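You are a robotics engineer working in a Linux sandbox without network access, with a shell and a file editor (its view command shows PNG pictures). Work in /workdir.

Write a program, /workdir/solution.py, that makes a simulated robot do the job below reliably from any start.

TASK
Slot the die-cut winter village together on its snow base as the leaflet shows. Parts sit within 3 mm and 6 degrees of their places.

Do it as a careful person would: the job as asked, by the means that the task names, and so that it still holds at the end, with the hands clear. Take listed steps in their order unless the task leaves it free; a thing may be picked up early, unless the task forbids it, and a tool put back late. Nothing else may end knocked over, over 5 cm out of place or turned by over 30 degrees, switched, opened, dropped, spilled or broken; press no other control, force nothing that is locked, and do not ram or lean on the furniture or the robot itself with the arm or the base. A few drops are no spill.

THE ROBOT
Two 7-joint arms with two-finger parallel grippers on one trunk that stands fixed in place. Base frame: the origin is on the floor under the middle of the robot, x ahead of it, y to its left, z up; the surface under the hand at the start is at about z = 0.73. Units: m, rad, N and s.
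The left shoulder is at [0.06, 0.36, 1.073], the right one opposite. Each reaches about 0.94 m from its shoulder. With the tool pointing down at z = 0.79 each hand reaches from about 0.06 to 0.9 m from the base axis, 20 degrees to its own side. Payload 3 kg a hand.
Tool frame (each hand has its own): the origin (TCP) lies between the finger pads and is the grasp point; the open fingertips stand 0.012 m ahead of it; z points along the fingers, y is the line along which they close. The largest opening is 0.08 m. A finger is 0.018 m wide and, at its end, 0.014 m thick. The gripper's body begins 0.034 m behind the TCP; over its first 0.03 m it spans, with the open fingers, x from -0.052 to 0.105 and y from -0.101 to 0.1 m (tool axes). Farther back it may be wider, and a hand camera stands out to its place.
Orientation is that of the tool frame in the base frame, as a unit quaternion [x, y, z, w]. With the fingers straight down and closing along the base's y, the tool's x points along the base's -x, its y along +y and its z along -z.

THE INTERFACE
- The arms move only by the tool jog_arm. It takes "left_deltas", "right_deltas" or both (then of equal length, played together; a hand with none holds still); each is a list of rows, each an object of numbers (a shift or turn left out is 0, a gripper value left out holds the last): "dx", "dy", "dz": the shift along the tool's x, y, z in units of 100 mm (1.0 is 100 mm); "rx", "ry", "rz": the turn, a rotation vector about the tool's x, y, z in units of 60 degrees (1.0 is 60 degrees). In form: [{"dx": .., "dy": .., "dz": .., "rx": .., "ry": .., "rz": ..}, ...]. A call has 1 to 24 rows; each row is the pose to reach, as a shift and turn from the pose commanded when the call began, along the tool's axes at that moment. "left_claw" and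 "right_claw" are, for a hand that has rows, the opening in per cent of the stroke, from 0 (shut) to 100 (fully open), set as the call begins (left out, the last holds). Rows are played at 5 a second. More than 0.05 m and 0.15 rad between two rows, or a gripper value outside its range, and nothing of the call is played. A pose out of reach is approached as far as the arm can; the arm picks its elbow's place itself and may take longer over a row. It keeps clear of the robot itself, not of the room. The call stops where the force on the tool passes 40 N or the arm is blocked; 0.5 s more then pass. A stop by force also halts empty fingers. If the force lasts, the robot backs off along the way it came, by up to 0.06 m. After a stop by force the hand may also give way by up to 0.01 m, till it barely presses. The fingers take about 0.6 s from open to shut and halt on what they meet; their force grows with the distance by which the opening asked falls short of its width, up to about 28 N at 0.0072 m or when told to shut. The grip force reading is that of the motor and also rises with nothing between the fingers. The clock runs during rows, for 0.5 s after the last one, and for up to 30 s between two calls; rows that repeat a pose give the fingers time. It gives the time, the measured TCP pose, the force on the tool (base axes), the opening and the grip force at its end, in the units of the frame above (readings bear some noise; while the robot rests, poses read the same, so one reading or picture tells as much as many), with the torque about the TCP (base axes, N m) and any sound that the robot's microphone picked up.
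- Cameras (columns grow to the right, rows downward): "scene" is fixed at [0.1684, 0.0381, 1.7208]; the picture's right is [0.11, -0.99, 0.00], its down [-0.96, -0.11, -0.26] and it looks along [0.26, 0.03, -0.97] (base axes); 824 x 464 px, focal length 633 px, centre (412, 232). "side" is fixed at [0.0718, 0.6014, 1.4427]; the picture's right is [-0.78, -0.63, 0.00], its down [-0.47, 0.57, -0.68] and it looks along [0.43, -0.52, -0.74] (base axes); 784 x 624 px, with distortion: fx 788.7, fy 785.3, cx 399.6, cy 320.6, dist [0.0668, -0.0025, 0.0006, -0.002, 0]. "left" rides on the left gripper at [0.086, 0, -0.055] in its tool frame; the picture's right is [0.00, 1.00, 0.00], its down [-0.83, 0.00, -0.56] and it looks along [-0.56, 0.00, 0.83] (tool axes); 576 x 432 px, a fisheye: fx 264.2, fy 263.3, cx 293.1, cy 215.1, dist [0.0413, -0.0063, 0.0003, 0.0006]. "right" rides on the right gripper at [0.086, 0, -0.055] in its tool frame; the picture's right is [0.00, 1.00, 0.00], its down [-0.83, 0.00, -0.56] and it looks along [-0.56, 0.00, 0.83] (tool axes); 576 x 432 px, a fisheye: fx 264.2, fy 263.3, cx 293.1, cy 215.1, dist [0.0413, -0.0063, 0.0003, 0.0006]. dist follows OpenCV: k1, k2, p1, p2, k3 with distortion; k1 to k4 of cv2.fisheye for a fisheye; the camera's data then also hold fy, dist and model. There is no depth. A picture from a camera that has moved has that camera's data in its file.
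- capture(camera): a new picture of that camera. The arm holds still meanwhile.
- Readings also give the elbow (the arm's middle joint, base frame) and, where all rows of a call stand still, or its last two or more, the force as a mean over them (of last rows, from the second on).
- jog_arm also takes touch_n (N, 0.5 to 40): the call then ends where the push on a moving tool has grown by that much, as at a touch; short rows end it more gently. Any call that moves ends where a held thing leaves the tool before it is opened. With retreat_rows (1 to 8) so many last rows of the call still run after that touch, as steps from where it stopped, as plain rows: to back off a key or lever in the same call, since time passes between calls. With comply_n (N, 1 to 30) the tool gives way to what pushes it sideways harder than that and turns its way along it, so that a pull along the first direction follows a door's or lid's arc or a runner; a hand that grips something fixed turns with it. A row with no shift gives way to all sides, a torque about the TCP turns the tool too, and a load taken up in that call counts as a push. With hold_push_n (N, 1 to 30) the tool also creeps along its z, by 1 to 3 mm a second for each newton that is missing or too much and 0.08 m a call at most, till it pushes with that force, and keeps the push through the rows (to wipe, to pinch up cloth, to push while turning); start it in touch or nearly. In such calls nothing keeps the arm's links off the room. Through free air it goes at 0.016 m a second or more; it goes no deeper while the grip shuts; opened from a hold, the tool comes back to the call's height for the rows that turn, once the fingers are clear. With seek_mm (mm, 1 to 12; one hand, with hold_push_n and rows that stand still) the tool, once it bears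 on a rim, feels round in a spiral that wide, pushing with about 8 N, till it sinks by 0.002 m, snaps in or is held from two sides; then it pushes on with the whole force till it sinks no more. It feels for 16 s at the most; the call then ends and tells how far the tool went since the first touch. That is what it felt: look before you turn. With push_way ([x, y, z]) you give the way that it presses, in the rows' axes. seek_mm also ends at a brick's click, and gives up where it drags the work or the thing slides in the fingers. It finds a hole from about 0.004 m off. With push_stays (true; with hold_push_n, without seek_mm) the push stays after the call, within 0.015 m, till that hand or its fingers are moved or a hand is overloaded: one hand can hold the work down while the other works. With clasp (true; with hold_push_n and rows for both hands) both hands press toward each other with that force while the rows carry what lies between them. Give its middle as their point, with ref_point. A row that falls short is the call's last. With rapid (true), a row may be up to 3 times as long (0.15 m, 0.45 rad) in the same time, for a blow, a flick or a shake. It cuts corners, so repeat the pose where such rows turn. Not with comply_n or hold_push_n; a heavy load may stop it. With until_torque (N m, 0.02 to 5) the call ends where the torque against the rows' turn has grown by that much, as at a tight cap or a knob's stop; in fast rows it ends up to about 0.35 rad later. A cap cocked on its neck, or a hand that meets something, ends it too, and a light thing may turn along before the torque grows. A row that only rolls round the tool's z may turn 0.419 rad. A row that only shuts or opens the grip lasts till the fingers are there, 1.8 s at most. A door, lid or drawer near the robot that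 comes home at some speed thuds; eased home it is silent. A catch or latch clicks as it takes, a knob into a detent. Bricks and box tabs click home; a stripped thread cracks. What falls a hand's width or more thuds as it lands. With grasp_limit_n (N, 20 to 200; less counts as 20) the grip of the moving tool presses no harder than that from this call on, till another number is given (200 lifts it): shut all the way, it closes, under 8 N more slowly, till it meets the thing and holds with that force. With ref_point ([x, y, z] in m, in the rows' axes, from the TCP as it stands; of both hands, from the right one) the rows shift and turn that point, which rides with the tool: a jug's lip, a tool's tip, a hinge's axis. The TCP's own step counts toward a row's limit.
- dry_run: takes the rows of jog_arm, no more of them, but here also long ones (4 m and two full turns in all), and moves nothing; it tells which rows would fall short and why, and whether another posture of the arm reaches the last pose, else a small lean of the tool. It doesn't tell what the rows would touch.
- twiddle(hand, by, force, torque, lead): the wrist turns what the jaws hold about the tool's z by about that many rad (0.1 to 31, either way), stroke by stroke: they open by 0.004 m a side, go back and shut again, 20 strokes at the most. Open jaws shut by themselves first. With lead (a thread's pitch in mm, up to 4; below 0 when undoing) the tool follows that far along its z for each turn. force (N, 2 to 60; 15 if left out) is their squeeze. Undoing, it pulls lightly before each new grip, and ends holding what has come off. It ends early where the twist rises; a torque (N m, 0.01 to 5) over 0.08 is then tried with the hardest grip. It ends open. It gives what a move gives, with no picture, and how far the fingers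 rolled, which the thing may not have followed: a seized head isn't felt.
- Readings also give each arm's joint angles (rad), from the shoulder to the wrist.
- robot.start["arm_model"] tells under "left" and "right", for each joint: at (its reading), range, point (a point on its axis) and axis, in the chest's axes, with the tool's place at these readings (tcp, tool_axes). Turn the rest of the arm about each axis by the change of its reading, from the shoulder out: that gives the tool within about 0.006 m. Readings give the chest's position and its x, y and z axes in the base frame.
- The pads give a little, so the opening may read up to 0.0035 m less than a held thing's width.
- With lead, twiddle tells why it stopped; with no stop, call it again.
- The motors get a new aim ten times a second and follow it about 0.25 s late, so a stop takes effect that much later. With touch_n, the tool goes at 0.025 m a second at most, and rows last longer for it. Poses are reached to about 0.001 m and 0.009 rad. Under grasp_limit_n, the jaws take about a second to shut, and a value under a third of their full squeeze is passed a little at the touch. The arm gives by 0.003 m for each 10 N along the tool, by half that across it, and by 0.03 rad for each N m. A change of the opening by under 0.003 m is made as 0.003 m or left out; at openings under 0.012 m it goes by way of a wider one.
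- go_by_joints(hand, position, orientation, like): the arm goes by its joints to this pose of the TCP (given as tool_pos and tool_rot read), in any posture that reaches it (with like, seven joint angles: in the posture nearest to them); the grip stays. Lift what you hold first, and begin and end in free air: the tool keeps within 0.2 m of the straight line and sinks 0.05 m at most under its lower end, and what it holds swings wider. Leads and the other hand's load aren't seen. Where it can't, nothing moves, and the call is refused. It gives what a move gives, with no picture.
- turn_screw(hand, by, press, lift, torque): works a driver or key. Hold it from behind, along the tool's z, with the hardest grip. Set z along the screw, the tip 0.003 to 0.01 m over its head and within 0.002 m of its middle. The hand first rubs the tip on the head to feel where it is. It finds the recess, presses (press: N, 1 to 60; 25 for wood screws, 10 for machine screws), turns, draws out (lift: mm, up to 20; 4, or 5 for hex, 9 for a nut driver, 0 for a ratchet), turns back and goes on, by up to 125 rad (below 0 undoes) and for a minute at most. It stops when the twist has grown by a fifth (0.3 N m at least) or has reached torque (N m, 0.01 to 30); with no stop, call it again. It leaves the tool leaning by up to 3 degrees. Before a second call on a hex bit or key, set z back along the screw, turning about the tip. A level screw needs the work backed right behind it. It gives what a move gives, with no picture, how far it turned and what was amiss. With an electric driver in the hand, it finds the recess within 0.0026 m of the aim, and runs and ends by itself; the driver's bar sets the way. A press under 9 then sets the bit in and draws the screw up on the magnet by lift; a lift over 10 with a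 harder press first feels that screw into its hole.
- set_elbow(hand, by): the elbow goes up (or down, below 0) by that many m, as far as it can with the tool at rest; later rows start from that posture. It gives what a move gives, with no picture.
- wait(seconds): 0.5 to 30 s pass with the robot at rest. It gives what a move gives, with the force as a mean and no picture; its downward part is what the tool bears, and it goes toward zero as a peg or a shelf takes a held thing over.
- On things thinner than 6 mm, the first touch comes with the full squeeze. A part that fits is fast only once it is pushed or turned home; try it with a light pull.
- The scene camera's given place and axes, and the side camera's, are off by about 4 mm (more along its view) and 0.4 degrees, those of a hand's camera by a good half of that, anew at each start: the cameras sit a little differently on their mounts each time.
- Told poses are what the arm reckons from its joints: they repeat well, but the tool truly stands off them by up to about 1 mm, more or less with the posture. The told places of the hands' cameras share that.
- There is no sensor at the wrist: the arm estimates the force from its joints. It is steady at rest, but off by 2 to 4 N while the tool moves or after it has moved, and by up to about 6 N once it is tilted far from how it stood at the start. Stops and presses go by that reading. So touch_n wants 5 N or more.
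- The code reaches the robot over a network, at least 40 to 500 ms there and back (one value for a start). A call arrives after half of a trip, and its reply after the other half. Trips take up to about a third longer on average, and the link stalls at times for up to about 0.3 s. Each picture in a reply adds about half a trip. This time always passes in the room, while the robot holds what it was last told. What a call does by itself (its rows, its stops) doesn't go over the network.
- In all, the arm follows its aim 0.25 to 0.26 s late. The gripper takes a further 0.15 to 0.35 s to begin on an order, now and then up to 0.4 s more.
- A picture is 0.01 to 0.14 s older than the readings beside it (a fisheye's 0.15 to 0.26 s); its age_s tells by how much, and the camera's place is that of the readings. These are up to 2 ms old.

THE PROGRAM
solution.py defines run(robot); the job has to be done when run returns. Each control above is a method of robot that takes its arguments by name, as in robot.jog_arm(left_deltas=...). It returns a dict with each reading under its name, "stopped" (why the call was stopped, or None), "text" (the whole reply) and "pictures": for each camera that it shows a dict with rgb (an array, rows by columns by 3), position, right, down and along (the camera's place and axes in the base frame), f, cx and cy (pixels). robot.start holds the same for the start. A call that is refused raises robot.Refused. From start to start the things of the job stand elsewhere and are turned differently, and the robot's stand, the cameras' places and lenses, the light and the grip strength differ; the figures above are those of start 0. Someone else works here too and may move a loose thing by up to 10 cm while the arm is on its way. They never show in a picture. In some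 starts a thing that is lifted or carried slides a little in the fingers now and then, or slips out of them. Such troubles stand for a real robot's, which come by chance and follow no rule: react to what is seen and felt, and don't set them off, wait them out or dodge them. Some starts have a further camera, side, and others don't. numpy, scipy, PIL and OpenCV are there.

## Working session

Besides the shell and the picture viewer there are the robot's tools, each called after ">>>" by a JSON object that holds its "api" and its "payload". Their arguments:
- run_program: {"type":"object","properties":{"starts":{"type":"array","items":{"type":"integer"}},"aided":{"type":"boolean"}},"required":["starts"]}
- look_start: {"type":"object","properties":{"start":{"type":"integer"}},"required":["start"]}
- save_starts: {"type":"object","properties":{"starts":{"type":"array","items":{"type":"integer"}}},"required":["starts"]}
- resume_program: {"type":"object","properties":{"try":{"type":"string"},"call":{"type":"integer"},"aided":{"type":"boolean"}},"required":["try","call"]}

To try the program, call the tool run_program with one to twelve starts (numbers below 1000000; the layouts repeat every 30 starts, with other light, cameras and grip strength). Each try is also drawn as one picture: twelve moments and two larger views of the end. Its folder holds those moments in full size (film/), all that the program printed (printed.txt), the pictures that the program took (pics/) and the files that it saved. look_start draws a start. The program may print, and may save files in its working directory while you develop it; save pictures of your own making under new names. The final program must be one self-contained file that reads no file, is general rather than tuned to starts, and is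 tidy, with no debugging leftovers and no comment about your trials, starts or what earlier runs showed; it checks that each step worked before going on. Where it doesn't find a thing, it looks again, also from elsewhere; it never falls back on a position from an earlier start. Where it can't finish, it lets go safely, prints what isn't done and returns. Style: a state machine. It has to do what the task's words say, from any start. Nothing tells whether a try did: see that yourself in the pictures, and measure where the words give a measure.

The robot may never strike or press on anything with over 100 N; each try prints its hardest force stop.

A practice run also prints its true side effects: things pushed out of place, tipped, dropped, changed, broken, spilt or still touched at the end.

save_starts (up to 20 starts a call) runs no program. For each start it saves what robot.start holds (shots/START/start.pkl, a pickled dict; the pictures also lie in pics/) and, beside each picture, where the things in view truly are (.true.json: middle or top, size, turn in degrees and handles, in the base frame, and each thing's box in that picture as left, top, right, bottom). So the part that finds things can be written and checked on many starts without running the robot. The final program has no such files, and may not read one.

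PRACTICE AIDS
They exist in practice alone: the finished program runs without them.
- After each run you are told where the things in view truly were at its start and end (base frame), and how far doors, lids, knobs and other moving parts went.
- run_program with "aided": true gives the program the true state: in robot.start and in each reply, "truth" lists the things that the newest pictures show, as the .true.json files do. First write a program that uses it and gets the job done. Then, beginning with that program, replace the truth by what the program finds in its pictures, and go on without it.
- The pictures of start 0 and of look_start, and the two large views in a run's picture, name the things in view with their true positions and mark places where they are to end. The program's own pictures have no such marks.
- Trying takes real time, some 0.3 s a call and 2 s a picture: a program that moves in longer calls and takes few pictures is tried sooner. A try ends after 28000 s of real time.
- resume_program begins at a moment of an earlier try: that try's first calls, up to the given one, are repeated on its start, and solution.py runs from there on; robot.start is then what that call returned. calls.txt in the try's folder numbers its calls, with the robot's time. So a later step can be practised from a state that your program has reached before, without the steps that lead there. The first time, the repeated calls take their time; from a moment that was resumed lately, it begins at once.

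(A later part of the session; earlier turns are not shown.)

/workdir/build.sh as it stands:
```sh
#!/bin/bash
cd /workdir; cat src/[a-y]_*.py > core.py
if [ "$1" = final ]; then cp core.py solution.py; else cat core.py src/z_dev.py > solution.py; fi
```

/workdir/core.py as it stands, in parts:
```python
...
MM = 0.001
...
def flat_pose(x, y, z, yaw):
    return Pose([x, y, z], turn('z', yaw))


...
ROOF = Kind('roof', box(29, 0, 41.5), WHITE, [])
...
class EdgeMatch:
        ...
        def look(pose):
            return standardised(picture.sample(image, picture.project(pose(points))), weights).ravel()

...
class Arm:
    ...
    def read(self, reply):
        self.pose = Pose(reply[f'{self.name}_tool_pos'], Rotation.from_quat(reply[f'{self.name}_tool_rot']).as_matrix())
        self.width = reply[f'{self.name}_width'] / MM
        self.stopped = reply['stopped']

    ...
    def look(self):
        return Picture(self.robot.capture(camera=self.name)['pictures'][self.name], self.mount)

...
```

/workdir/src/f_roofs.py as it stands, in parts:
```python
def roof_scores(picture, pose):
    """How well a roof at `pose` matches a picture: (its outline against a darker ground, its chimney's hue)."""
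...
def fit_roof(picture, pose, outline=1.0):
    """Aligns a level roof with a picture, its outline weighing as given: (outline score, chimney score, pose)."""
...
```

```bash
cd /workdir; cat src/c_picture.py src/d_base.py
```

```text
# ---------------------------------------------------------------- pictures

def opponent(rgb):
    """Brightness and two colour axes in which a colour cast or a shadow is only an offset."""
    r, g, b = np.moveaxis(np.log(np.asarray(rgb, np.float32) + 25), -1, 0)
    return np.stack([(r + g + b) / 3, r - g, b - (r + g) / 2], -1)


class Picture:
    """A camera picture with its lens model and its place in the robot's frame."""

    def __init__(self, data, mount=Pose()):
        axes = np.array([data['right'], data['down'], data['along']], float).T
        u, _, vt = np.linalg.svd(axes)
        self.told = Pose(data['position'], u @ vt)
        self.pose = self.told @ mount
        self.focal = np.array([data['f'], data.get('fy', data['f'])])
        self.centre = np.array([data['cx'], data['cy']])
        self.dist = np.array(data.get('dist', np.zeros(5)), float)
        self.fisheye = data.get('model') == 'fisheye'
        self.rgb = np.asarray(data['rgb'], np.float32)
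        self.colour = opponent(self.rgb)
        self.smooth = cv2.GaussianBlur(self.colour, (0, 0), 1.2)

    def project(self, points, pose=None):
        pose = pose or self.pose
        x, y, z = np.moveaxis((np.asarray(points) - pose.p) @ pose.R, -1, 0)
        k = self.dist
        if self.fisheye:
            r = np.hypot(x, y) + 1e-9
            t = np.minimum(np.arctan2(r, z), 1.5)
            t2 = t * t
            gain = t * (1 + t2 * (k[0] + t2 * (k[1] + t2 * (k[2] + t2 * k[3])))) / r
            a, b = x * gain, y * gain
        else:
            x, y = x / np.maximum(z, 1e-3), y / np.maximum(z, 1e-3)
            r2 = np.minimum(x * x + y * y, 1.5)
            gain = 1 + r2 * (k[0] + r2 * (k[1] + r2 * k[4]))
            a = x * gain + 2 * k[2] * x * y + k[3] * (r2 + 2 * x * x)
            b = y * gain + 2 * k[3] * x * y + k[2] * (r2 + 2 * y * y)
        return np.stack([a, b], -1) * self.focal + self.centre

    def shows(self, uv):
        """Whether pixels lie inside the frame and the lens's image circle."""
        rows, columns = self.rgb.shape[:2]
        inside = (uv[..., 0] > 2) & (uv[..., 0] < columns - 3) & (uv[..., 1] > 2) & (uv[..., 1] < rows - 3)
        if self.fisheye:
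            inside &= np.linalg.norm((uv - self.centre) / self.focal, axis=-1) < 1.08
        return inside

    @staticmethod
    def sample(image, uv):
        """Bilinear values of an image at any array of pixels."""
        flat = np.asarray(uv, np.float32).reshape(-1, 2)
        count = len(flat)
        grid = np.zeros((-(-count // 512) * 512, 2), np.float32)
        grid[:count] = flat
        values = cv2.remap(image, grid.reshape(-1, 512, 2), None, cv2.INTER_LINEAR, borderMode=cv2.BORDER_REPLICATE)
        return values.reshape(len(grid), -1)[:count].reshape(uv.shape[:-1] + image.shape[2:])

    def plan_view(self, origin, xs, ys, blur=0.0):
        """The colours on a level grid about a pose, as an array [x, y, channel], and where they are seen."""
        grid = np.stack(np.meshgrid(xs, ys, [0.0], indexing='ij'), -1)[:, :, 0]
        uv = self.project(origin(grid))
        image = cv2.GaussianBlur(self.colour, (0, 0), blur) if blur else self.colour
        return self.sample(image, uv), self.shows(uv)


# ---------------------------------------------------------------- finding the base

def search_base(picture, height):
    """The best match of the base's print anywhere in front of the robot: (score, pose)."""
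    step = 2 * MM
    drawing = np.full((75, 150, 3), MAT, np.float32)
    drawing[5:70, 5:145] = SNOW
    for (x, y), colour in zip(COTTAGES.values(), (RED, BLUE)):
        i, j = round(37.5 + x / 2), round(75 + y / 2)
        drawing[i - 9:i + 9, j - 9:j + 9] = colour
    template = cv2.GaussianBlur(opponent(drawing), (0, 0), 1)
    xs, ys = np.arange(-0.36, 0.36, step), np.arange(-0.5, 0.5, step)
    best = (-1.0, None)
    for yaw in range(-20, 21, 4):
        origin = flat_pose(0.55, 0, height, yaw)
        view, seen = picture.plan_view(origin, xs, ys)
        if seen.sum() < template.size / 3:
            continue
        view[~seen] = view[seen].mean(0)
        view += np.random.default_rng(0).normal(0, 0.01, view.shape).astype(np.float32)
        _, score, _, (j, i) = cv2.minMaxLoc(cv2.matchTemplate(view, template, cv2.TM_CCOEFF_NORMED))
        if score > best[0]:
            best = (score, origin @ Pose([xs[i] + 37 * step, ys[j] + 74.5 * step, 0]))
    return best


def base_edges(filled=()):
    """Points on the edges of the base, its squares and its open slots, and the way to their white side."""
    boxes = [(p.x + at, p.y, length, 3.15, 1, 2) if p.crosswise else (p.x, p.y + at, 3.15, length, 1, 2)
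             for p in PLACES if p not in filled for at, length in p.slots]
    boxes += [(x, y, SQUARE, SQUARE, 1, 2) for x, y in COTTAGES.values()]
    boxes += [(0, 0, *BASE_SIZE, -1, 24)]
    points, normals = [], []
    for x, y, depth, width, sign, corner in boxes:
        for normal, reach, length in (((1, 0), depth, width), ((-1, 0), depth, width),
                                      ((0, 1), width, depth), ((0, -1), width, depth)):
            normal = np.array([*normal, 0.0])
            half = max(length / 2 - corner, 0)
            for along in np.linspace(-half, half, int(half / (1 if sign > 0 else 1.5)) + 1):
                points.append([x, y, 0] + normal * reach / 2 + np.cross(UP, normal) * along)
                normals.append(normal * sign)
    return np.array(points) * MM, np.array(normals)


@dataclass
class EdgeMatch:
    """Model points with the pixels at which a picture shows their edges."""
    points: np.ndarray
    pixels: np.ndarray
    normals: np.ndarray

    def errors(self, picture, pose, camera=None):
        return ((picture.project(pose(self.points), camera) - self.pixels) * self.normals).sum(1)


def match_edges(picture, pose, points, normals, reach):
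    """Finds the strongest rise in whiteness within `reach` pixels of each model edge point."""
    uv = picture.project(pose(points))
    along = picture.project(pose(points + np.cross(UP, normals) * 0.1 * MM)) - uv
    across = np.stack([along[:, 1], -along[:, 0]], 1) / (np.linalg.norm(along, axis=1, keepdims=True) + 1e-9)
    per_mm = ((picture.project(pose(points + normals * MM)) - uv) * across).sum(1)
    across *= np.sign(per_mm)[:, None]
    steps = np.arange(-reach - 2, reach + 2.01, 0.25)
    white = picture.rgb.min(2)
    profile = picture.sample(white, uv[:, None] + across[:, None] * steps[:, None])
    rise = gaussian_filter1d(profile, 2.5, axis=1, order=1) * 4
    k = rise[:, 8:-8].argmax(1) + 8
    before, peak, after = (rise[np.arange(len(k)), k + d] for d in (-1, 0, 1))
    offset = steps[k] + 0.125 * (before - after) / np.minimum(before - 2 * peak + after, -1e-6)
    good = ((peak > 0.06 * profile.max(1) + 1) & (peak >= before) & (peak >= after)
            & (np.abs(per_mm) > 0.7) & picture.shows(uv))
    return EdgeMatch(points[good], (uv + across * offset[:, None])[good], across[good])


def fit_base(picture, pose, points, normals, level, reaches=(6, 3, 2)):
    """Fits the base to a picture, as a level board of known height or freely: (pose, inlying edges)."""
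    free = [2, 3, 4] if level else list(range(6))

    def moved(x):
        change = np.zeros(6)
        change[free] = x[1:]
        return pose @ Pose(change[3:] * MM, rotation(change[:3] * 0.01))

    for reach in reaches:
        match = match_edges(picture, pose, points, normals, reach)
        if len(match.points) < 30:
            return pose, match
        fit = least_squares(lambda x: np.append(match.errors(picture, moved(x)) + x[0], [x[0], *x[1:] * 0.02]),
                            np.zeros(len(free) + 1), loss='cauchy', f_scale=reach / 6)
        pose = moved(fit.x)
    keep = np.abs(fit.fun[:len(match.points)]) < 0.7
    return pose, EdgeMatch(match.points[keep], match.pixels[keep], match.normals[keep])


def calibrate(views, base, top):
    """The camera's offset from its told place, and the base, from views at several turns of the hand.

    Turning the hand shows all but the camera's height, which follows from the base's felt height `top`.
    """
    def unpack(x):
        return Pose(x[3:6] * MM, rotation(x[:3] * MM)), base @ Pose(x[9:12] * MM, rotation(x[6:9] * MM))

    def errors(x):
        mount, pose = unpack(x)
        misfit = [match.errors(picture, pose, picture.told @ mount) + x[12] for picture, match in views]
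        return np.concatenate(misfit + [x[:6] * 0.02, [(pose.p[2] - top) / MM * 3] * 10])

    start = least_squares(errors, np.zeros(13))
    fit = least_squares(errors, start.x, loss='cauchy', f_scale=0.4)
    return (*unpack(fit.x), float(np.median(np.abs(fit.fun))))
```

```bash
cd /workdir; cat src/e_pieces.py src/f_roofs.py src/g_arm.py
```

```text
# ---------------------------------------------------------------- finding the pieces

@lru_cache(maxsize=None)
def template(kind, step):
    """A piece's face on a grid [along, up]: the two axes, the colours and each colour channel's weight.

    A band round the outline counts with its hue only, since the brightness of what lies behind is unknown.
    A white piece has no such band, and the little colour that it has counts for more.
    """
    fine, band = 4, 3
    reach = math.ceil((kind.half + band) / step) * step
    us, hs = np.arange(-reach, reach + step / 2, step), np.arange(1, kind.height + band, step)
    size = (int(2 * reach * fine) + 1, int((kind.height + band) * fine) + 1)

    def fill(image, polygon, colour):
        corners = (np.array(polygon, float) + (reach, 0))[:, ::-1] * fine * 16
        return cv2.fillPoly(image, [np.round(corners).astype(np.int32)], colour, shift=4)

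    inside = fill(np.zeros(size, np.uint8), kind.outline, 1)
    drawing = np.full((*size, 3), kind.colour, np.float32)
    for polygon, colour in kind.print:
        fill(drawing, polygon, colour)
    drawing[inside == 0] = NEUTRAL
    colours = opponent(cv2.GaussianBlur(drawing, (0, 0), fine * max(0.6, 0.55 * step)))
    core = cv2.distanceTransform(inside, cv2.DIST_L2, 3) > fine * 0.8
    near = cv2.distanceTransform(1 - inside, cv2.DIST_L2, 3) < fine * band
    channels = [0.12 * core, 2 * core, 0.3 * core] if kind.colour == WHITE else [core, near, near]
    weights = np.stack(channels, -1).astype(np.float32)
    at = np.ix_(np.round((us + reach) * fine).astype(int), np.round(hs * fine).astype(int))
    return us, hs, colours[at], weights[at]


def standardised(colours, weights):
    """Weighted colours less their mean, scaled to length one: the dot product of two is their correlation."""
    axes = tuple(range(colours.ndim - 1))
    mean = (colours * weights).sum(axes) / (weights.sum(axes) + 1e-9)
    values = (colours - mean) * np.sqrt(weights)
    return values / (np.linalg.norm(values) + 1e-9)


def search_racks(picture, base, kinds):
    """Pieces that stand upright and parallel to the base's long side: a list of (score, kind, pose)."""
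    step = 2
    rack = base.raised(-RACK_DROP * MM)
    eye = rack.inverse()(picture.pose.p)
    xs = np.arange(-0.26, 0.18, 1.5 * MM)
    xs = xs[np.abs(xs - eye[0]) > 0.22 * eye[2]]
    ys = eye[1] + np.arange(-0.26, 0.26, step * MM)
    levels = [picture.plan_view(rack.raised(h * MM), xs, ys, blur=0.8) for h in range(1, 96, step)]
    volume = np.stack([view for view, _ in levels], 2)
    seen = np.stack([shown for _, shown in levels], 2)
    found = []
    for kind in kinds:
        _, _, colours, weights = template(kind, step)
        skip = round(kind.sunk / step)
        colours, weights = colours[:, skip:], weights[:, skip:]
        width, rows = weights.shape[:2]
        count = len(ys) - width + 1
        part = volume[:, :, :rows]

        def correlate(values, kernel):
            products = values.reshape(len(xs) * len(ys), -1) @ kernel.reshape(width, -1).T
            products = products.reshape(len(xs), len(ys), width)
            return sum(products[:, k:k + count, k] for k in range(width))

        spread = correlate(part * part, weights)
        for channel in range(3):
            spread -= correlate(part[..., channel], weights[..., channel]) ** 2 / weights[..., channel].sum()
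        score = correlate(part, standardised(colours, weights) * np.sqrt(weights))
        score /= np.sqrt(np.maximum(spread, 0) + 0.004 * weights.sum())
        shown = seen[:, :, :rows].all(2)
        score *= shown[:, :count] & shown[:, width - 1:]
        for i, j in np.argwhere((score > 0.45) & (score == maximum_filter(score, (15, 15)))):
            across = xs[i] + np.sign(xs[i] - eye[0]) * BOARD / 2 * MM
            found.append((float(score[i, j]), kind, rack @ Pose([across, ys[j + width // 2], -kind.sunk * MM])))
    return found


def bounds(kind, pose):
    """A box round a piece: its pose and two corners."""
    depth = ROOF_SPAN + 2 if kind is ROOF else BOARD / 2 + 0.5
    top = RIDGE if kind is ROOF else kind.height
    return pose, (-depth, -kind.half - 1, 0), (depth, kind.half + 1, top + 1)


def hidden(points, eye, boxes):
    """Which points cannot be seen from `eye` because one of the boxes stands in the way."""
    blocked = np.zeros(len(points), bool)
    for pose, low, high in boxes:
        start = pose.inverse()(eye) / MM
        ray = pose.inverse()(points) / MM - start + 1e-9
        a, b = (low - start) / ray, (high - start) / ray
        enter, leave = np.minimum(a, b).max(1), np.maximum(a, b).min(1)
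        blocked |= (enter < leave) & (enter < 1) & (leave > 0)
    return blocked


def fit_piece(picture, kind, pose, free, boxes=(), above=0.0):
    """Aligns a piece's print with a picture: (score, pose, share of the face that is in view).

    `free` lists what may change, of the turns about (0 to 2) and shifts along (3 to 5) the piece's axes.
    """
    def moved(pose, x):
        change = np.zeros(6)
        change[list(free)] = x
        return pose @ Pose(change[3:] * MM, rotation(change[:3] / max(kind.half, kind.height)))

    score, share = 0.0, 0.0
    for step in (2, 1):
        us, hs, colours, weights = template(kind, step)
        facing = np.sign(pose.inverse()(picture.pose.p)[0])
        points = np.stack(np.meshgrid([facing * BOARD / 2], us, hs, indexing='ij'), -1).reshape(-1, 3) * MM
        colours, weights = colours.reshape(-1, 3), weights.reshape(-1, 3)
        wanted = (weights[:, 1] > 0) & (points[:, 2] > above * MM)
        use = wanted & picture.shows(picture.project(pose(points))) & ~hidden(pose(points), picture.pose.p, boxes)
        share = use.sum() / wanted.sum()
        if share < 0.15:
            return 0.0, pose, share
        points, weights = points[use], weights[use]
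        goal = standardised(colours[use], weights).ravel()
        image = picture.smooth if step > 1 else picture.colour

        def look(pose):
            return standardised(picture.sample(image, picture.project(pose(points))), weights).ravel()

        for _ in range(12):
            now = look(pose)
            slopes = np.stack([(look(moved(pose, d)) - look(moved(pose, -d))) / (0.6 * step)
                               for d in np.eye(len(free)) * 0.3 * step], 1)
            normal = slopes.T @ slopes + 1e-5 * np.eye(len(free))
            x = np.linalg.solve(normal, slopes.T @ (goal / max(now @ goal, 0.5) - now))
            pose = moved(pose, x / max(1, np.abs(x).max() / step))
            if np.abs(x).max() < 0.02:
                break
        score = float(look(pose) @ goal)
    return score, pose, share


def roof_scores(picture, pose):
    """How well a roof at `pose` matches a picture: (its outline against a darker ground, its chimney's hue)."""
    def corners(half_x, half_y, *heights):
        return [(x, y, z) for x in (-half_x, half_x) for y in (-half_y, half_y) for z in heights]

    panels = [[(x, y, z) for x, z in ((span, 1), (0, RIDGE)) for y in (-ROOF.half, ROOF.half)]
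              for span in (-ROOF_SPAN, ROOF_SPAN)]
    chimney = corners(BOARD / 2 - 0.2, CHIMNEY - 0.2, RIDGE, ROOF.height)
    shapes = [picture.project(pose(np.array(shape) * MM)) for shape in (*panels, chimney)]
    low = np.maximum(np.floor(np.concatenate(shapes).min(0)) - 6, 0).astype(int)
    high = np.minimum(np.ceil(np.concatenate(shapes).max(0)) + 6, picture.rgb.shape[1::-1]).astype(int)
    if (high - low).min() < 16 or not picture.shows(shapes[2]).all():
        return 0.0, 0.0, 1.0

    def cover(*outlines, fine=4):
        mask = np.zeros(((high - low) * fine)[::-1], np.uint8)
        for outline in outlines:
            pixels = np.round(((outline - low + 0.5) * fine - 0.5) * 16).astype(np.int32)
            cv2.fillConvexPoly(mask, cv2.convexHull(pixels), 255, shift=4)
        return cv2.resize(mask, tuple(map(int, high - low)), interpolation=cv2.INTER_AREA) / np.float32(255)

    def blurred(image, width):
        return cv2.GaussianBlur(image, (0, 0), width)

    roof, brick = cover(*shapes), cover(shapes[2])
    drawing = MAT + roof[..., None] * np.subtract(WHITE, MAT) + brick[..., None] * np.subtract(BRICK, WHITE)
    drawn = blurred(opponent(blurred(drawing, 0.9)), 1.2)
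    seen = picture.smooth[low[1]:high[1], low[0]:high[0]]
    shown = picture.shows(np.stack(np.meshgrid(np.arange(low[0], high[0]), np.arange(low[1], high[1])), -1))
    around, inside = np.minimum(blurred(roof, 2.5) * 8, 1), blurred(roof, 1) ** 4
    beside = np.minimum(blurred(brick, 4) * 30, 1) * inside
    supports = (np.stack([around, 6 * inside, 3 * inside], -1), beside[..., None] * (0.1, 6, 2))
    outline, hue = (float((standardised(drawn, weights) * standardised(seen, weights)).sum())
                    for weights in (support * shown[..., None] for support in supports))
    tint = math.sqrt((inside * ((seen - drawn)[..., 1:] ** 2).sum(2)).sum() / (inside.sum() + 1e-9))
    return outline, hue, tint


def fit_roof(picture, pose, outline=1.0):
    """Aligns a level roof with a picture, its outline weighing as given: (outline score, chimney score, pose)."""
    def moved(x):
        return pose @ flat_pose(x[0] * MM, x[1] * MM, 0, x[2] * 3)

    fit = minimize(lambda x: -np.dot(roof_scores(picture, moved(x)), (outline, 1, 0)), np.zeros(3), method='Nelder-Mead',
                   options={'initial_simplex': np.vstack([np.zeros(3), np.eye(3) * 2]), 'xatol': 0.1, 'fatol': 0.01})
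    return (*roof_scores(picture, moved(fit.x)), moved(fit.x))


def search_roofs(picture, base):
    """Roofs that stand on the mat or the table, found by their chimneys: a list of (score, kind, pose)."""
    step = 1.5 * MM
    floor = base.raised(-MAT_DROP * MM)
    xs, ys = np.arange(-0.42, 0.11, step), np.arange(-0.55, 0.55, step)
    view, seen = picture.plan_view(floor.raised((RIDGE + ROOF.height) / 2 * MM), xs, ys)
    view = cv2.GaussianBlur(view, (0, 0), 1.5) - cv2.GaussianBlur(view, (0, 0), 6)
    reddish = np.minimum(view[..., 1] * 1.5, -view[..., 0]) * seen
    peaks = np.argwhere((reddish > 0.06) & (reddish == maximum_filter(reddish, 15)))
    found = []
    for i, j in sorted(peaks, key=lambda peak: -reddish[tuple(peak)])[:25]:
        spot = floor @ Pose([xs[i], ys[j], 0])
        turns = [spot @ flat_pose(0, 0, 0, yaw) for yaw in range(0, 180, 15)]
        scores = [sum(roof_scores(picture, pose)[:2]) for pose in turns]
        if max(scores) > 0.9:
            outline, chimney, tint, pose = fit_roof(picture, turns[int(np.argmax(scores))])
            found.append((min(outline + 0.25, chimney), ROOF, pose))
    return found


# ---------------------------------------------------------------- the arms

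DOWN = turn('y', 180)
FINGERTIP = 12 * MM
STROKE = 80.0
EYE = np.array([0.086, 0.0, -0.055])
TOUCH = 8.0


class Trouble(Exception):
    """A move was refused or ran into something that it should not have met."""


class Arm:
    """One arm with its gripper and hand camera. It keeps its own estimate of the base, as its camera sees it."""

    def __init__(self, robot, name):
        self.robot, self.name = robot, name
        self.side = 1 if name == 'left' else -1
        model, chest = robot.start['arm_model'][name], np.array(robot.start['chest position'])
        self.model_angles, self.limits = np.array(model['at']), np.array(model['range'])
        self.pivots, self.axes = np.array(model['point']) + chest, np.array(model['axis'])
        self.model_tool = Pose(np.array(model['tcp']) + chest, np.array(model['tool_axes']).T)
        self.mount = Pose()
        self.base = None
        self.read(robot.start)
        self.aim = self.pose

    def read(self, reply):
        self.pose = Pose(reply[f'{self.name}_tool_pos'], Rotation.from_quat(reply[f'{self.name}_tool_rot']).as_matrix())
        self.width = reply[f'{self.name}_width'] / MM
        self.stopped = reply['stopped']

    def distance(self, point):
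        """The level distance of a point from the shoulder."""
        return float(np.linalg.norm((point - self.pivots[0])[:2]))

    def posture(self, goal):
        """Joint angles for a pose of the tool, clear of their limits and with the elbow turned outward."""
        heading = math.atan2(*(goal.p - self.pivots[0])[1::-1])
        outward = self.side * np.array([-math.sin(heading), math.cos(heading), 0])
        swivel = np.interp(self.distance(goal.p), (0.35, 0.55), (0.12, 0.05))

        def errors(angles):
            chain, pivots = Pose(), []
            for pivot, spin in zip(self.pivots, rotation(self.axes * (angles - self.model_angles)[:, None])):
                pivots.append(chain(pivot))
                chain = chain @ Pose(pivot - spin @ pivot, spin)
            tool = chain @ self.model_tool
            margin = np.minimum(angles - self.limits[:, 0], self.limits[:, 1] - angles)
            return np.concatenate([(tool.p - goal.p) * 100, rotvec(tool.R.T @ goal.R) * 30,
                                   np.maximum(0.3 - margin, 0), [((pivots[3] - pivots[0]) @ outward - swivel) * 10]])

        low, high = self.limits.T.copy()
        low[1] = 0.1
        roll = self.side * math.radians(Pose(R=goal.R @ DOWN).yaw)
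        seed = np.clip([-self.side * heading - 0.8, 0.4, 0.8, 2.2, -0.5, 0.6, roll - self.side * heading + 0.4],
                       low + 0.1, high - 0.1)
        rough = least_squares(lambda q: errors(q) * np.r_[[0.1] * 6, [1] * 8], seed, bounds=(low, high), max_nfev=40)
        return least_squares(errors, rough.x, bounds=(low, high), max_nfev=25).x

    def swing(self, goal):
        """Goes to a pose high in free air by the joints, which also puts the elbow back in its place."""
        try:
            self.read(self.robot.go_by_joints(hand=self.name, position=goal.p.tolist(),
                                              orientation=Rotation.from_matrix(goal.R).as_quat().tolist(),
                                              like=self.posture(goal).tolist()))
        except self.robot.Refused:
            self.move(goal)
            return
        self.aim = self.pose if self.stopped else goal
        if self.stopped:
            raise Trouble(self.stopped)

    def play(self, poses, opening=None, **options):
        """Plays poses as rows; returns whether all of them were played."""
        if opening is not None:
            options[f'{self.name}_claw'] = 100 * opening / STROKE
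        for first in range(0, len(poses), 24):
            steps = [self.aim.inverse() @ pose for pose in poses[first:first + 24]]
            rows = [dict(zip(('dx', 'dy', 'dz', 'rx', 'ry', 'rz'),
                             map(float, [*step.p * 10, *rotvec(step.R) * 3 / math.pi]))) for step in steps]
            try:
                self.read(self.robot.jog_arm(**{f'{self.name}_deltas': rows}, **options))
            except self.robot.Refused as refusal:
                raise Trouble(str(refusal)) from refusal
            if self.stopped:
                self.aim = self.pose
                return False
            self.aim = self.aim @ steps[-1]
        return True

    def path(self, goals, pace):
        poses, start = [], self.aim
        for goal in goals:
            spin = rotvec(start.R.T @ goal.R)
            count = math.ceil(max(np.linalg.norm(goal.p - start.p) / pace, np.linalg.norm(spin) / 0.13, 1))
            poses += [Pose(start.p + (goal.p - start.p) * k / count, start.R @ rotation(spin * k / count))
                      for k in range(1, count + 1)]
            start = goal
        return poses

    def move(self, *goals, pace=0.03, opening=None):
        """Goes in straight lines through free air."""
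        if not self.play(self.path(goals, pace) + [goals[-1]], opening):
            raise Trouble(self.stopped)
        if np.linalg.norm(self.pose.p - goals[-1].p) > 6 * MM:
            self.aim = self.pose
            raise Trouble(f'the {self.name} hand fell short of its goal')

    def feel(self, *goals, pace=1.5 * MM):
        """Creeps along straight lines; returns whether the tool met something on the way."""
        return not self.play(self.path(goals, pace), touch_n=TOUCH)

    def settle(self, goal):
        """Takes out the level error that friction leaves at a pose; returns how far the aim then lies off it."""
        for _ in range(3):
            error = (self.pose.p - goal.p) * (1, 1, 0)
            if np.linalg.norm(error) < 0.3 * MM:
                break
            self.move(self.aim.shifted(-error))
        return (self.aim.p - goal.p) * (1, 1, 0)

    def grip(self, opening):
        self.play([self.aim] * 5, opening)

    def rise_to(self, z):
        if self.aim.p[2] < z:
            self.move(self.aim.at_height(z))

    @property
    def holding(self):
        return 1.2 < self.width < BOARD + 1.5

    def look(self):
        return Picture(self.robot.capture(camera=self.name)['pictures'][self.name], self.mount)

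    def boxes(self):
        """Boxes round the two fingers and the gripper's body."""
        inner, outer = self.width / 2 - 2, self.width / 2 + 27
        return [(self.pose, (-12, inner, -40), (12, outer, 14)), (self.pose, (-12, -outer, -40), (12, -inner, 14)),
                (self.pose, (-60, -105, -120), (34, 105, -31))]
```

```bash
cd /workdir; cat src/h_job.py src/z_dev.py; cat off.py
```

```text
# ---------------------------------------------------------------- the job

BASE_HEIGHT = 0.757     # first guess only: it is measured by touch
TRAVEL = 0.21           # over the base, for moves by the joints
SURVEY = (((-0.1, 0.35, 0.26), (0.07, 0.34, 0.22)), ((-0.13, 0.12, 0.24),),
          ((-0.17, 0.41, 0.24), (0.0, 0.3, 0.2), (-0.04, 0.22, 0.22)))
NUDGES = ((0, 0), (0, 2.2), (0, -2.2), (1.2, 0), (-1.2, 0), (0, 4.4), (0, -4.4), (0, 6.6), (0, -6.6))
ATTEMPTS = 4


class State(Enum):
    FIND_BASE = auto()
    CALIBRATE = auto()
    SURVEY = auto()
    CHOOSE = auto()
    LOCATE = auto()
    GRASP = auto()
    CARRY = auto()
    INSERT = auto()
    RELEASE = auto()
    CHECK = auto()
    BACK_OFF = auto()
    REVIEW = auto()
    FINISH = auto()


@dataclass(eq=False)
class Piece:
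    """A piece that has been seen, with its pose in the base's frame."""
    kind: Kind
    pose: Pose
    score: float


def facing(pose, way):
    """The pose or its half turn, whichever has its y axis toward `way`: a piece is the same both ways round."""
    return pose if pose.R[:, 1] @ way >= 0 else pose @ flat_pose(0, 0, 0, 180)


def eye_pose(eye, way):
    """The tool's pose, fingers down, that has the camera at `eye` and on the side `way` of the fingers."""
    turned = turn('z', math.degrees(math.atan2(-way[1], -way[0]))) @ DOWN
    return Pose(eye - turned @ EYE, turned)


class Job:
    """The state machine: each state is a method that returns the next state."""

    def __init__(self, robot):
        self.robot = robot
        self.left, self.right = Arm(robot, 'left'), Arm(robot, 'right')
        self.arm = None
        self.pieces = []
        self.done = []
        self.tries = {place: 0 for place in PLACES}
        self.surveys = 0
        self.place = self.piece = self.hold = self.seat = None

    def run(self):
        state = State.FIND_BASE
        while state is not State.FINISH:
            try:
                state = getattr(self, state.name.lower())()
            except Trouble as trouble:
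                print(f'{state.name}: {trouble}')
                state = State.BACK_OFF if self.place and state is not State.BACK_OFF else State.FINISH
        self.finish()

    # ---- helpers

    def use(self, arm):
        """Makes one arm the working one, with the other parked."""
        if arm is not self.arm:
            self.park(self.left if arm is self.right else self.right)
            self.arm = arm
        return arm

    def park(self, arm):
        x, y, z = arm.base.p
        goal = eye_pose(np.array([0.57, y + arm.side * 0.56, z + 0.33]), (0, arm.side))
        if np.linalg.norm(arm.aim.p - goal.p) > 0.02:
            arm.rise_to(z + TRAVEL)
            arm.swing(goal)

    def travel(self, goal):
        """Takes the empty working hand over everything to a pose, in a fresh posture."""
        arm = self.arm
        height = arm.base.p[2] + TRAVEL
        arm.rise_to(height)
        arm.swing(goal.at_height(max(height, goal.p[2])))
        arm.move(goal, opening=20)

    def standing(self, without=None):
        """Kind and pose of all that is known to stand on the base or beside it, as the working arm sees it."""
        things = [thing for thing in self.done + self.pieces if thing is not without]
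        return [(thing.kind, self.arm.base @ thing.pose) for thing in things]

    def obstacles(self, without=None):
        return self.arm.boxes() + [bounds(kind, pose) for kind, pose in self.standing(without)]

    def visible_edges(self, picture, base, boxes):
        points, normals = base_edges(self.done)
        clear = ~hidden(base(points), picture.pose.p, boxes)
        return points[clear], normals[clear]

    def track_base(self, picture, boxes):
        """Updates the working arm's estimate of the base; returns whether the base was where it was expected."""
        arm = self.arm
        points, normals = self.visible_edges(picture, arm.base, boxes)
        base, match = fit_base(picture, arm.base, points, normals, level=True, reaches=(4, 2))
        if len(match.points) < max(30, 0.35 * picture.shows(picture.project(base(points))).sum()):
            return False
        arm.base = base
        return True

    def note_pieces(self, picture):
        """Adds what a picture shows to the list of pieces, keeping the better of two sightings at one spot."""
        base, boxes = self.arm.base, self.arm.boxes()
        seen = [(score, kind, pose) for score, kind, pose in search_roofs(picture, base) if score > 0.72]
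        for _, kind, pose in search_racks(picture, base, BOARDS):
            score, pose, share = fit_piece(picture, kind, pose, (3, 4), boxes, kind.sunk)
            if score > 0.64 and share > 0.6:
                seen.append((score, kind, pose))
        for score, kind, pose in seen:
            pose = base.inverse() @ pose
            if (np.abs(pose.p[:2]) < np.array(BASE_SIZE) / 2 * MM + 0.02).all():
                continue
            rivals = [piece for piece in self.pieces if np.linalg.norm((piece.pose.p - pose.p)[:2]) < 0.035]
            if all(score > piece.score for piece in rivals):
                self.pieces = [piece for piece in self.pieces if piece not in rivals] + [Piece(kind, pose, score)]

    def missing(self):
        """The kinds of which fewer pieces have been found than places are open."""
        wanted = [place.kind for place in PLACES if place not in self.done and self.tries[place] < ATTEMPTS]
        found = [piece.kind for piece in self.pieces]
        return {kind for kind in wanted if wanted.count(kind) > found.count(kind)}

    def camera_side(self, place):
        """The side of the fingers on which the camera rides while a piece goes into its place."""
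        return np.array([-1, 0, 0] if place.crosswise else [0, self.arm.side, 0])

    # ---- states

    def find_base(self):
        score, base = max((search_base(Picture(data), BASE_HEIGHT) for data in self.robot.start['pictures'].values()),
                          key=lambda found: found[0])
        for arm in (self.left, self.right):
            if score < 0.6:
                arm.move(Pose([0.5, arm.side * 0.2, 1.1], DOWN))
                score, base = search_base(arm.look(), BASE_HEIGHT)
        if score < 0.6:
            print('The snow base was not found.')
            return State.FINISH
        self.left.base = self.right.base = base
        return State.CALIBRATE

    def calibrate(self):
        """Each hand looks at the base with its wrist at several turns and feels its height."""
        for arm in (self.right, self.left):
            self.use(arm)
            views = []
            for x, y, yaw in ((-0.03, 0.07, 0), (0.02, 0, 0), (0, 0, 90), (-0.03, 0, 170), (-0.03, 0.06, 90)):
                goal = arm.base @ Pose([x, y * arm.side, 0.125], turn('z', -arm.side * yaw) @ DOWN)
                if views:
                    arm.move(goal)
                else:
                    self.travel(goal)
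                picture = arm.look()
                _, guess = search_base(picture, arm.base.p[2])
                points, normals = self.visible_edges(picture, guess, arm.boxes())
                base, match = fit_base(picture, guess, points, normals, level=False, reaches=(8, 4, 2, 2))
                if len(match.points) < 0.5 * len(points):
                    raise Trouble('the base does not look as it should')
                views.append((picture, match))
            base = flat_pose(*base.p, base.yaw)
            spot = base @ Pose([-0.045, arm.side * 0.06, FINGERTIP], turn('z', -arm.side * 90) @ DOWN)
            arm.move(spot.raised(0.018), opening=0)
            if not arm.feel(spot.raised(-0.017)):
                raise Trouble('the base was not felt')
            top = arm.pose.p[2] - FINGERTIP
            arm.move(spot.raised(0.1))
            arm.mount, base, _ = calibrate(views, base, top)
            arm.base = flat_pose(*base.p, base.yaw)
        return State.SURVEY

    def survey(self):
        """Looks over the mat from one spot after another until a piece is known for every open place."""
        self.surveys += 1
        self.pieces = []
        for spots in SURVEY:
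            for arm in sorted((self.left, self.right), key=lambda arm: arm is not self.arm):
                for x, y, z in spots:
                    if self.missing():
                        self.use(arm)
                        goal = eye_pose(arm.base([x, arm.side * y, z]), (0, arm.side))
                        self.travel(goal.shifted([max(0.4 - goal.p[0], 0), 0, 0]))
                        self.note_pieces(arm.look())
        return State.CHOOSE

    def choose(self):
        """Takes up the next open place in the leaflet's order, with the nearest piece and the handier arm."""
        self.place = next((place for place in PLACES if place not in self.done), None)
        if self.place is None:
            return State.REVIEW
        self.tries[self.place] += 1
        if self.tries[self.place] > ATTEMPTS:
            return State.FINISH
        pieces = [piece for piece in self.pieces if piece.kind is self.place.kind]
        if not pieces:
            return State.SURVEY
        self.piece = min(pieces, key=lambda piece: np.linalg.norm(piece.pose.p - self.place.pose.p))
        spot = self.arm.base(self.piece.pose.p)
        near, far = (self.left, self.right) if self.piece.pose.p[1] > 0 else (self.right, self.left)
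        cramped = self.piece.kind is ROOF and near.distance(spot) < 0.34 and far.distance(spot) < 0.78
        self.use(far if cramped else near)
        return State.LOCATE

    def locate(self):
        """Measures the piece from close by, with the wrist turned as it will be for the grasp."""
        arm, piece = self.arm, self.piece
        pose = arm.base @ piece.pose
        if piece.kind is ROOF:
            pose = facing(pose, np.array([-0.6, arm.side, 0]))
            self.travel(eye_pose(pose([0, 0.07, 0.19]), pose.R[:, 1]))
            whole, chimney, pose = fit_roof(arm.look(), pose)
            found = whole > 0.4 and chimney > 0.75
        else:
            pose = facing(pose, np.array([0, arm.side, 0]))
            toward_middle = arm.base.R[:, 0] * (0.08 if piece.pose.p[0] < -0.03 else -0.08)
            self.travel(eye_pose(pose([0, 0.05, 0.18]) + toward_middle, pose.R[:, 1]))
            score, pose, _ = fit_piece(arm.look(), piece.kind, pose, (2, 3, 4), self.obstacles(piece), piece.kind.sunk)
            found = score > 0.68
        if not found:
            return State.SURVEY
        piece.pose = arm.base.inverse() @ pose
        return State.GRASP

    def grasp(self):
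        arm, place = self.arm, self.place
        pose = arm.base @ self.piece.pose
        self.seat = facing(place.pose, self.camera_side(place))
        lean = place.lean * np.sign(self.seat.p @ self.seat.R[:, 1])
        hold = Pose([0, place.aside * MM, place.grip * MM], turn('x', -lean) @ turn('z', -90) @ DOWN)
        goal = pose @ hold
        above = goal.at_height(pose.p[2] + (place.kind.height + 5) * MM + FINGERTIP)
        arm.move(goal.at_height(arm.aim.p[2]), above.raised(0.01), above, opening=20)
        if arm.feel(goal.shifted(arm.settle(above)), pace=3 * MM):
            raise Trouble(f'the fingers met something over the {place.kind.name}')
        arm.grip(0)
        if not arm.holding:
            raise Trouble(f'the {place.kind.name} is not between the fingers')
        offset = pose.inverse()(arm.pose.p)
        self.hold = Pose([0, offset[1], offset[2]], hold.R)
        self.pieces.remove(self.piece)
        return State.CARRY

    def carry(self):
        """Lifts the piece just over all that stands near its way and takes it over its place."""
        arm, place = self.arm, self.place
        goal = (arm.base @ self.seat @ self.hold).shifted(arm.base.R[:, 0] * place.detour * MM)
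        way = np.linspace(arm.aim.p[:2], goal.p[:2], 30)
        tops = [pose.p[2] + kind.height * MM for kind, pose in self.standing()
                if np.linalg.norm(way - pose.p[:2], axis=1).min() < (kind.half + place.kind.half + 25) * MM]
        height = max([arm.base.p[2] + 0.02, *tops]) + (12 + TAB_DEPTH) * MM + self.hold.p[2]
        arm.move(arm.aim.raised(0.014), pace=5 * MM)
        arm.move(arm.aim.at_height(height), goal.at_height(height))
        if not arm.holding:
            raise Trouble(f'the {place.kind.name} is no longer held')
        return State.INSERT

    def insert(self):
        """Lowers the piece by feel; where it lands beside its slot, tries again a little to each side."""
        arm, place = self.arm, self.place
        detour = arm.base.R[:, 0] * place.detour * MM
        entry = (FORKED.height if place.kind is STARRED else 24 if place.kind is ROOF else 34 if place.detour else 12)
        start = (entry + 6) * MM
        arm.move((arm.base @ self.seat @ self.hold).shifted(detour).raised(start), pace=0.015)
        held = bounds(place.kind, (arm.pose @ self.hold.inverse()).raised(-TAB_DEPTH * MM))
        if not self.track_base(arm.look(), self.obstacles() + [held]):
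            raise Trouble('the base is not where it was')
        hover = 14 * MM if place.slots else start
        for across, along in NUDGES:
            goal = arm.base @ self.seat @ Pose([across * MM, along * MM, 0]) @ self.hold
            if arm.aim.p[2] > goal.p[2] + hover + MM:
                arm.feel(goal.shifted(detour).raised(hover), pace=3 * MM)
            arm.move(goal.raised(hover))
            goal = goal.shifted(arm.settle(goal))
            arm.feel(goal.raised(12 * MM), pace=2.5 * MM) or arm.feel(goal.raised(-1.5 * MM), pace=1 * MM)
            if not arm.holding:
                raise Trouble(f'the {place.kind.name} is no longer held')
            if arm.pose.p[2] - goal.p[2] < 4.5 * MM:
                return State.RELEASE
            arm.move(arm.aim.at_height(goal.p[2] + hover))
        raise Trouble(f'the {place.kind.name} does not go in')

    def release(self):
        arm = self.arm
        arm.grip(self.place.opening)
        arm.move(arm.aim.raised(0.022), pace=6 * MM)
        self.done.append(self.place)
        return State.CHECK

    def inspect(self, place):
        """Looks at a seated piece: (score, its pose relative to its place)."""
        arm = self.arm
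        pose = facing(arm.base @ place.pose, self.camera_side(place))
        away = arm.base.R @ ([0, arm.side * 0.085, 0] if place.crosswise else [-0.085, 0, 0])
        eye = pose([0, 0.05, 0]) + away * (place.kind is not ROOF)
        goal = eye_pose(eye, pose.R[:, 1]).at_height(arm.base.p[2] + 0.125)
        arm.move(arm.aim.at_height(max(goal.p[2], arm.aim.p[2])), goal)
        picture = arm.look()
        if place.kind is ROOF:
            _, score, seen = fit_roof(picture, pose, outline=0)
        else:
            score, seen, _ = fit_piece(picture, place.kind, pose, (0, 1, 4, 5), self.obstacles(place))
        return score, pose.inverse() @ seen

    def check(self):
        score, error = self.inspect(self.place)
        print(f'{self.place}: in')
        return State.CHOOSE

    def back_off(self):
        arm = self.arm
        arm.grip(max(arm.width, 12))
        arm.rise_to(arm.base.p[2] + 0.13)
        return State.SURVEY

    def review(self):
        return State.FINISH

    def finish(self):
        for arm in (self.left, self.right):
            if arm.base is not None:
                self.park(arm)
        for place in PLACES:
            if place not in self.done:
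                print(f'Not done: {place}')


def run(robot):
    Job(robot).run()


# ======== development logging (not part of the final file)
import builtins, pickle, time, traceback
_f = open('out.txt', 'w')
_S = dict(n=0, pic=0, t=0, truth=None, log=[])
def print(*a):
    if not str(a[0]).startswith('Not done'): builtins.print('[%d p%d %.0fs]' % (_S['n'], _S['pic'], _S['t']), *a, file=_f, flush=True)
def _r(v, k=1000, d=1): return np.round(np.asarray(v) * k, d).tolist()
class _Proxy:
    def __init__(s, r): s.r = r; s.start = r.start; s.Refused = r.Refused
    def __getattr__(s, name):
        def call(**kw):
            _S['n'] += 1
            try: o = getattr(s.r, name)(**kw)
            except s.r.Refused as e:
                print('REFUSED', name, str(e)[:300]); raise
            if name == 'capture':
                _S['pic'] += 1
                if o.get('truth') is not None: _S['truth'] = o['truth']
            else: _S['t'] = o['t']
            _S['log'].append((_S['n'], name, {k: v for k, v in kw.items() if 'deltas' not in k}, {k: v for k, v in o.items() if k not in ('pictures', 'arm_model')}))
            if o.get('stopped') and 'as was asked' not in o['stopped']: print('STOP', o['stopped'][:150])
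            for l in o['text'].split('\n'):
                if 'heard' in l or 'leant' in l: print('TEXT', l[:150])
            return o
        return call
def _wrap(owner, name, after, before=None):
    old = getattr(owner, name) if not isinstance(owner, dict) else owner[name]
    def new(*a, **k):
        b = before(*a, **k) if before else None
        o = old(*a, **k); after(o, b, *a, **k); return o
    if isinstance(owner, dict): owner[name] = new
    else: setattr(owner, name, new)
def _q(a):
    o = [l for l in _S['log'] if l[1] != 'capture'][-1][3]
    return 'q%s elb%s' % (_r(o[a.name + '_joint angles'], 1, 2), _r(o[a.name + '_elbow'], 1, 2))
def _last(a, key): return [l for l in _S['log'] if l[1] != 'capture'][-1][3][a.name + '_' + key]
_wrap(globals(), 'calibrate', lambda o, b, *a: print('cal', _r(o[0].p), _r(rotvec(o[0].R)), _r(o[1].p), _r(rotvec(o[1].R), 57.3, 2), round(o[2], 2)))
_wrap(Arm, 'swing', lambda o, b, a, g: print('  swing', a.name, _r(g.p, 1, 2), 'err', _r(a.pose.p - g.p), _q(a)))
_wrap(Arm, 'settle', lambda o, b, a, g: print('  settle', b, '->', _r((a.pose.p - g.p)[:2]), 'aim', _r(o[:2])), lambda a, g: _r((a.pose.p - g.p)[:2]))
_wrap(Arm, 'feel', lambda o, b, a, *g, **k: print('  feel', o, 'rest', _r(a.pose.p - g[-1].p), 'F', _last(a, 'wrist_force'), 'w', round(a.width, 1)))
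_wrap(Job, 'track_base', lambda o, b, j, *a: print('  track', o, _r((b.inverse() @ j.arm.base).p[:2], d=2), round(j.arm.base.yaw - b.yaw, 2), _S.get('fb')), lambda j, *a: j.arm.base)
_wrap(globals(), 'fit_base', lambda o, b, p, pose, pts, *a, **k: _S.update(fb=(len(o[1].points), int(p.shows(p.project(pose(pts))).sum()))))
_wrap(globals(), 'fit_piece', lambda o, b, *a, **k: _S.update(fp=(round(o[0], 2), round(o[2], 2))))
_wrap(globals(), 'fit_roof', lambda o, b, *a, **k: _S.update(fp=(round(o[0], 2), round(o[1], 2))))
_wrap(Job, 'survey', lambda o, b, j: print('survey', len(j.pieces), 'min', round(min([p.score for p in j.pieces] + [1]), 2), [k.name for k in j.missing()], [(_r(p.pose.p[:2], d=0), round(p.score, 2)) for p in j.pieces if p.kind is ROOF]))
_wrap(Job, 'locate', lambda o, b, j: print('locate', j.place, j.arm.name, o.name, _S['fp'], 'moved', _r((j.piece.pose.p - b.p)[:2]), 'yaw', round(j.piece.pose.yaw, 1)), lambda j: j.piece.pose)
_wrap(Job, 'grasp', lambda o, b, j: print('  grasp w', round(j.arm.width, 1), 'hold', _r(j.hold.p), 'F', _last(j.arm, 'wrist_force'), _q(j.arm)))
_wrap(Job, 'carry', lambda o, b, j: print('  carry', _r(j.arm.pose.p, 1, 3), _q(j.arm)))
_wrap(Job, 'inspect', lambda o, b, j, p: print('  inspect', p, _S['fp'], _r(o[1].p), _r(rotvec(o[1].R), 57.3), 'mid', _r(o[1]([0, 0, p.kind.height / 2000]) - [0, 0, p.kind.height / 2000])))
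def run(robot):
    t = time.process_time()
    try:
        job = Job(_Proxy(robot)); job.run()
    except Exception:
        print(traceback.format_exc()); builtins.print('EXC', traceback.format_exc()[-600:])
    print('cpu', round(time.process_time() - t))
    pickle.dump(_S['log'], open('log.pkl', 'wb'))
from core import *
import json,glob,re,pickle,ast
def files(run): return sorted(f for f in glob.glob(f'runs/{run}/pics/*.png') if not f.split('/')[-1].startswith('000_'))
def cals(run):
    out={}
    for side,l in zip(('right','left'),[l for l in open(f'runs/{run}/out.txt') if '] cal ' in l]):
        a,b,c,d=[np.array(ast.literal_eval(x)) for x in re.findall(r'\[[^\]]*,[^\]]*\]',l)]
        out[side]=(Pose(a*MM,rotation(b*MM)),flat_pose(*c*MM,d[2]))
    return out
def pic(run,n):
    f=files(run)[n-1];side='left' if 'left' in f else 'right';m,b=cals(run)[side]
    d=json.load(open(f[:-4]+'.json'));d['rgb']=cv2.imread(f)[...,::-1]
    p=Picture(d,m);p.side=side;p.base=b;p.file=f
    return p
def show(p):return np.ascontiguousarray(p.rgb[...,::-1].astype(np.uint8))
```

```bash
cd /workdir; python - <<'E'
import re
p='src/f_roofs.py'; s=open(p).read()
s=s.replace('''    """How well a roof at `pose` matches a picture: (its outline against a darker ground, its chimney's hue)."""''',
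'''    """How a roof at `pose` compares with a picture: the match of its outline and of its chimney, and its tint."""''')
a=s.index('def fit_roof'); b=s.index('def search_roofs')
s=s[:a]+'''def fit_roof(picture, pose, on_mat=True):
    """Aligns a level roof with a picture: (score, pose). Its outline counts only against the darker mat."""
    weights = np.array([0.5, 0.5, 0] if on_mat else [0, 1, 0])

    def moved(x):
        return pose @ flat_pose(x[0] * MM, x[1] * MM, 0, x[2] * 3)

    fit = minimize(lambda x: -weights @ roof_scores(picture, moved(x)), np.zeros(3), method='Nelder-Mead',
                   options={'initial_simplex': np.vstack([np.zeros(3), np.eye(3) * 2]), 'xatol': 0.1, 'fatol': 0.005})
    return -fit.fun - roof_scores(picture, moved(fit.x))[2], moved(fit.x)


'''+s[b:]
s=s.replace('''            outline, chimney, tint, pose = fit_roof(picture, turns[int(np.argmax(scores))])
            found.append((min(outline + 0.25, chimney), ROOF, pose))''','''            score, pose = fit_roof(picture, turns[int(np.argmax(scores))])
            found.append((score, ROOF, pose))''')
open(p,'w').write(s)
p='src/h_job.py'; s=open(p).read()
s=s.replace('''            whole, chimney, pose = fit_roof(arm.look(), pose)
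            found = whole > 0.4 and chimney > 0.75''','''            score, pose = fit_roof(arm.look(), pose)
            found = score > 0.65''')
s=s.replace("_, score, seen = fit_roof(picture, pose, outline=0)","score, seen = fit_roof(picture, pose, on_mat=False)")
open(p,'w').write(s)
p='src/z_dev.py'; s=open(p).read()
s=s.replace("_S.update(fp=(round(o[0], 2), round(o[1], 2))))","_S.update(fp=round(o[0], 2)))")
open(p,'w').write(s)
E
./build.sh; python -c "import solution"; rm -f out.txt
```

```text
(no output)
```

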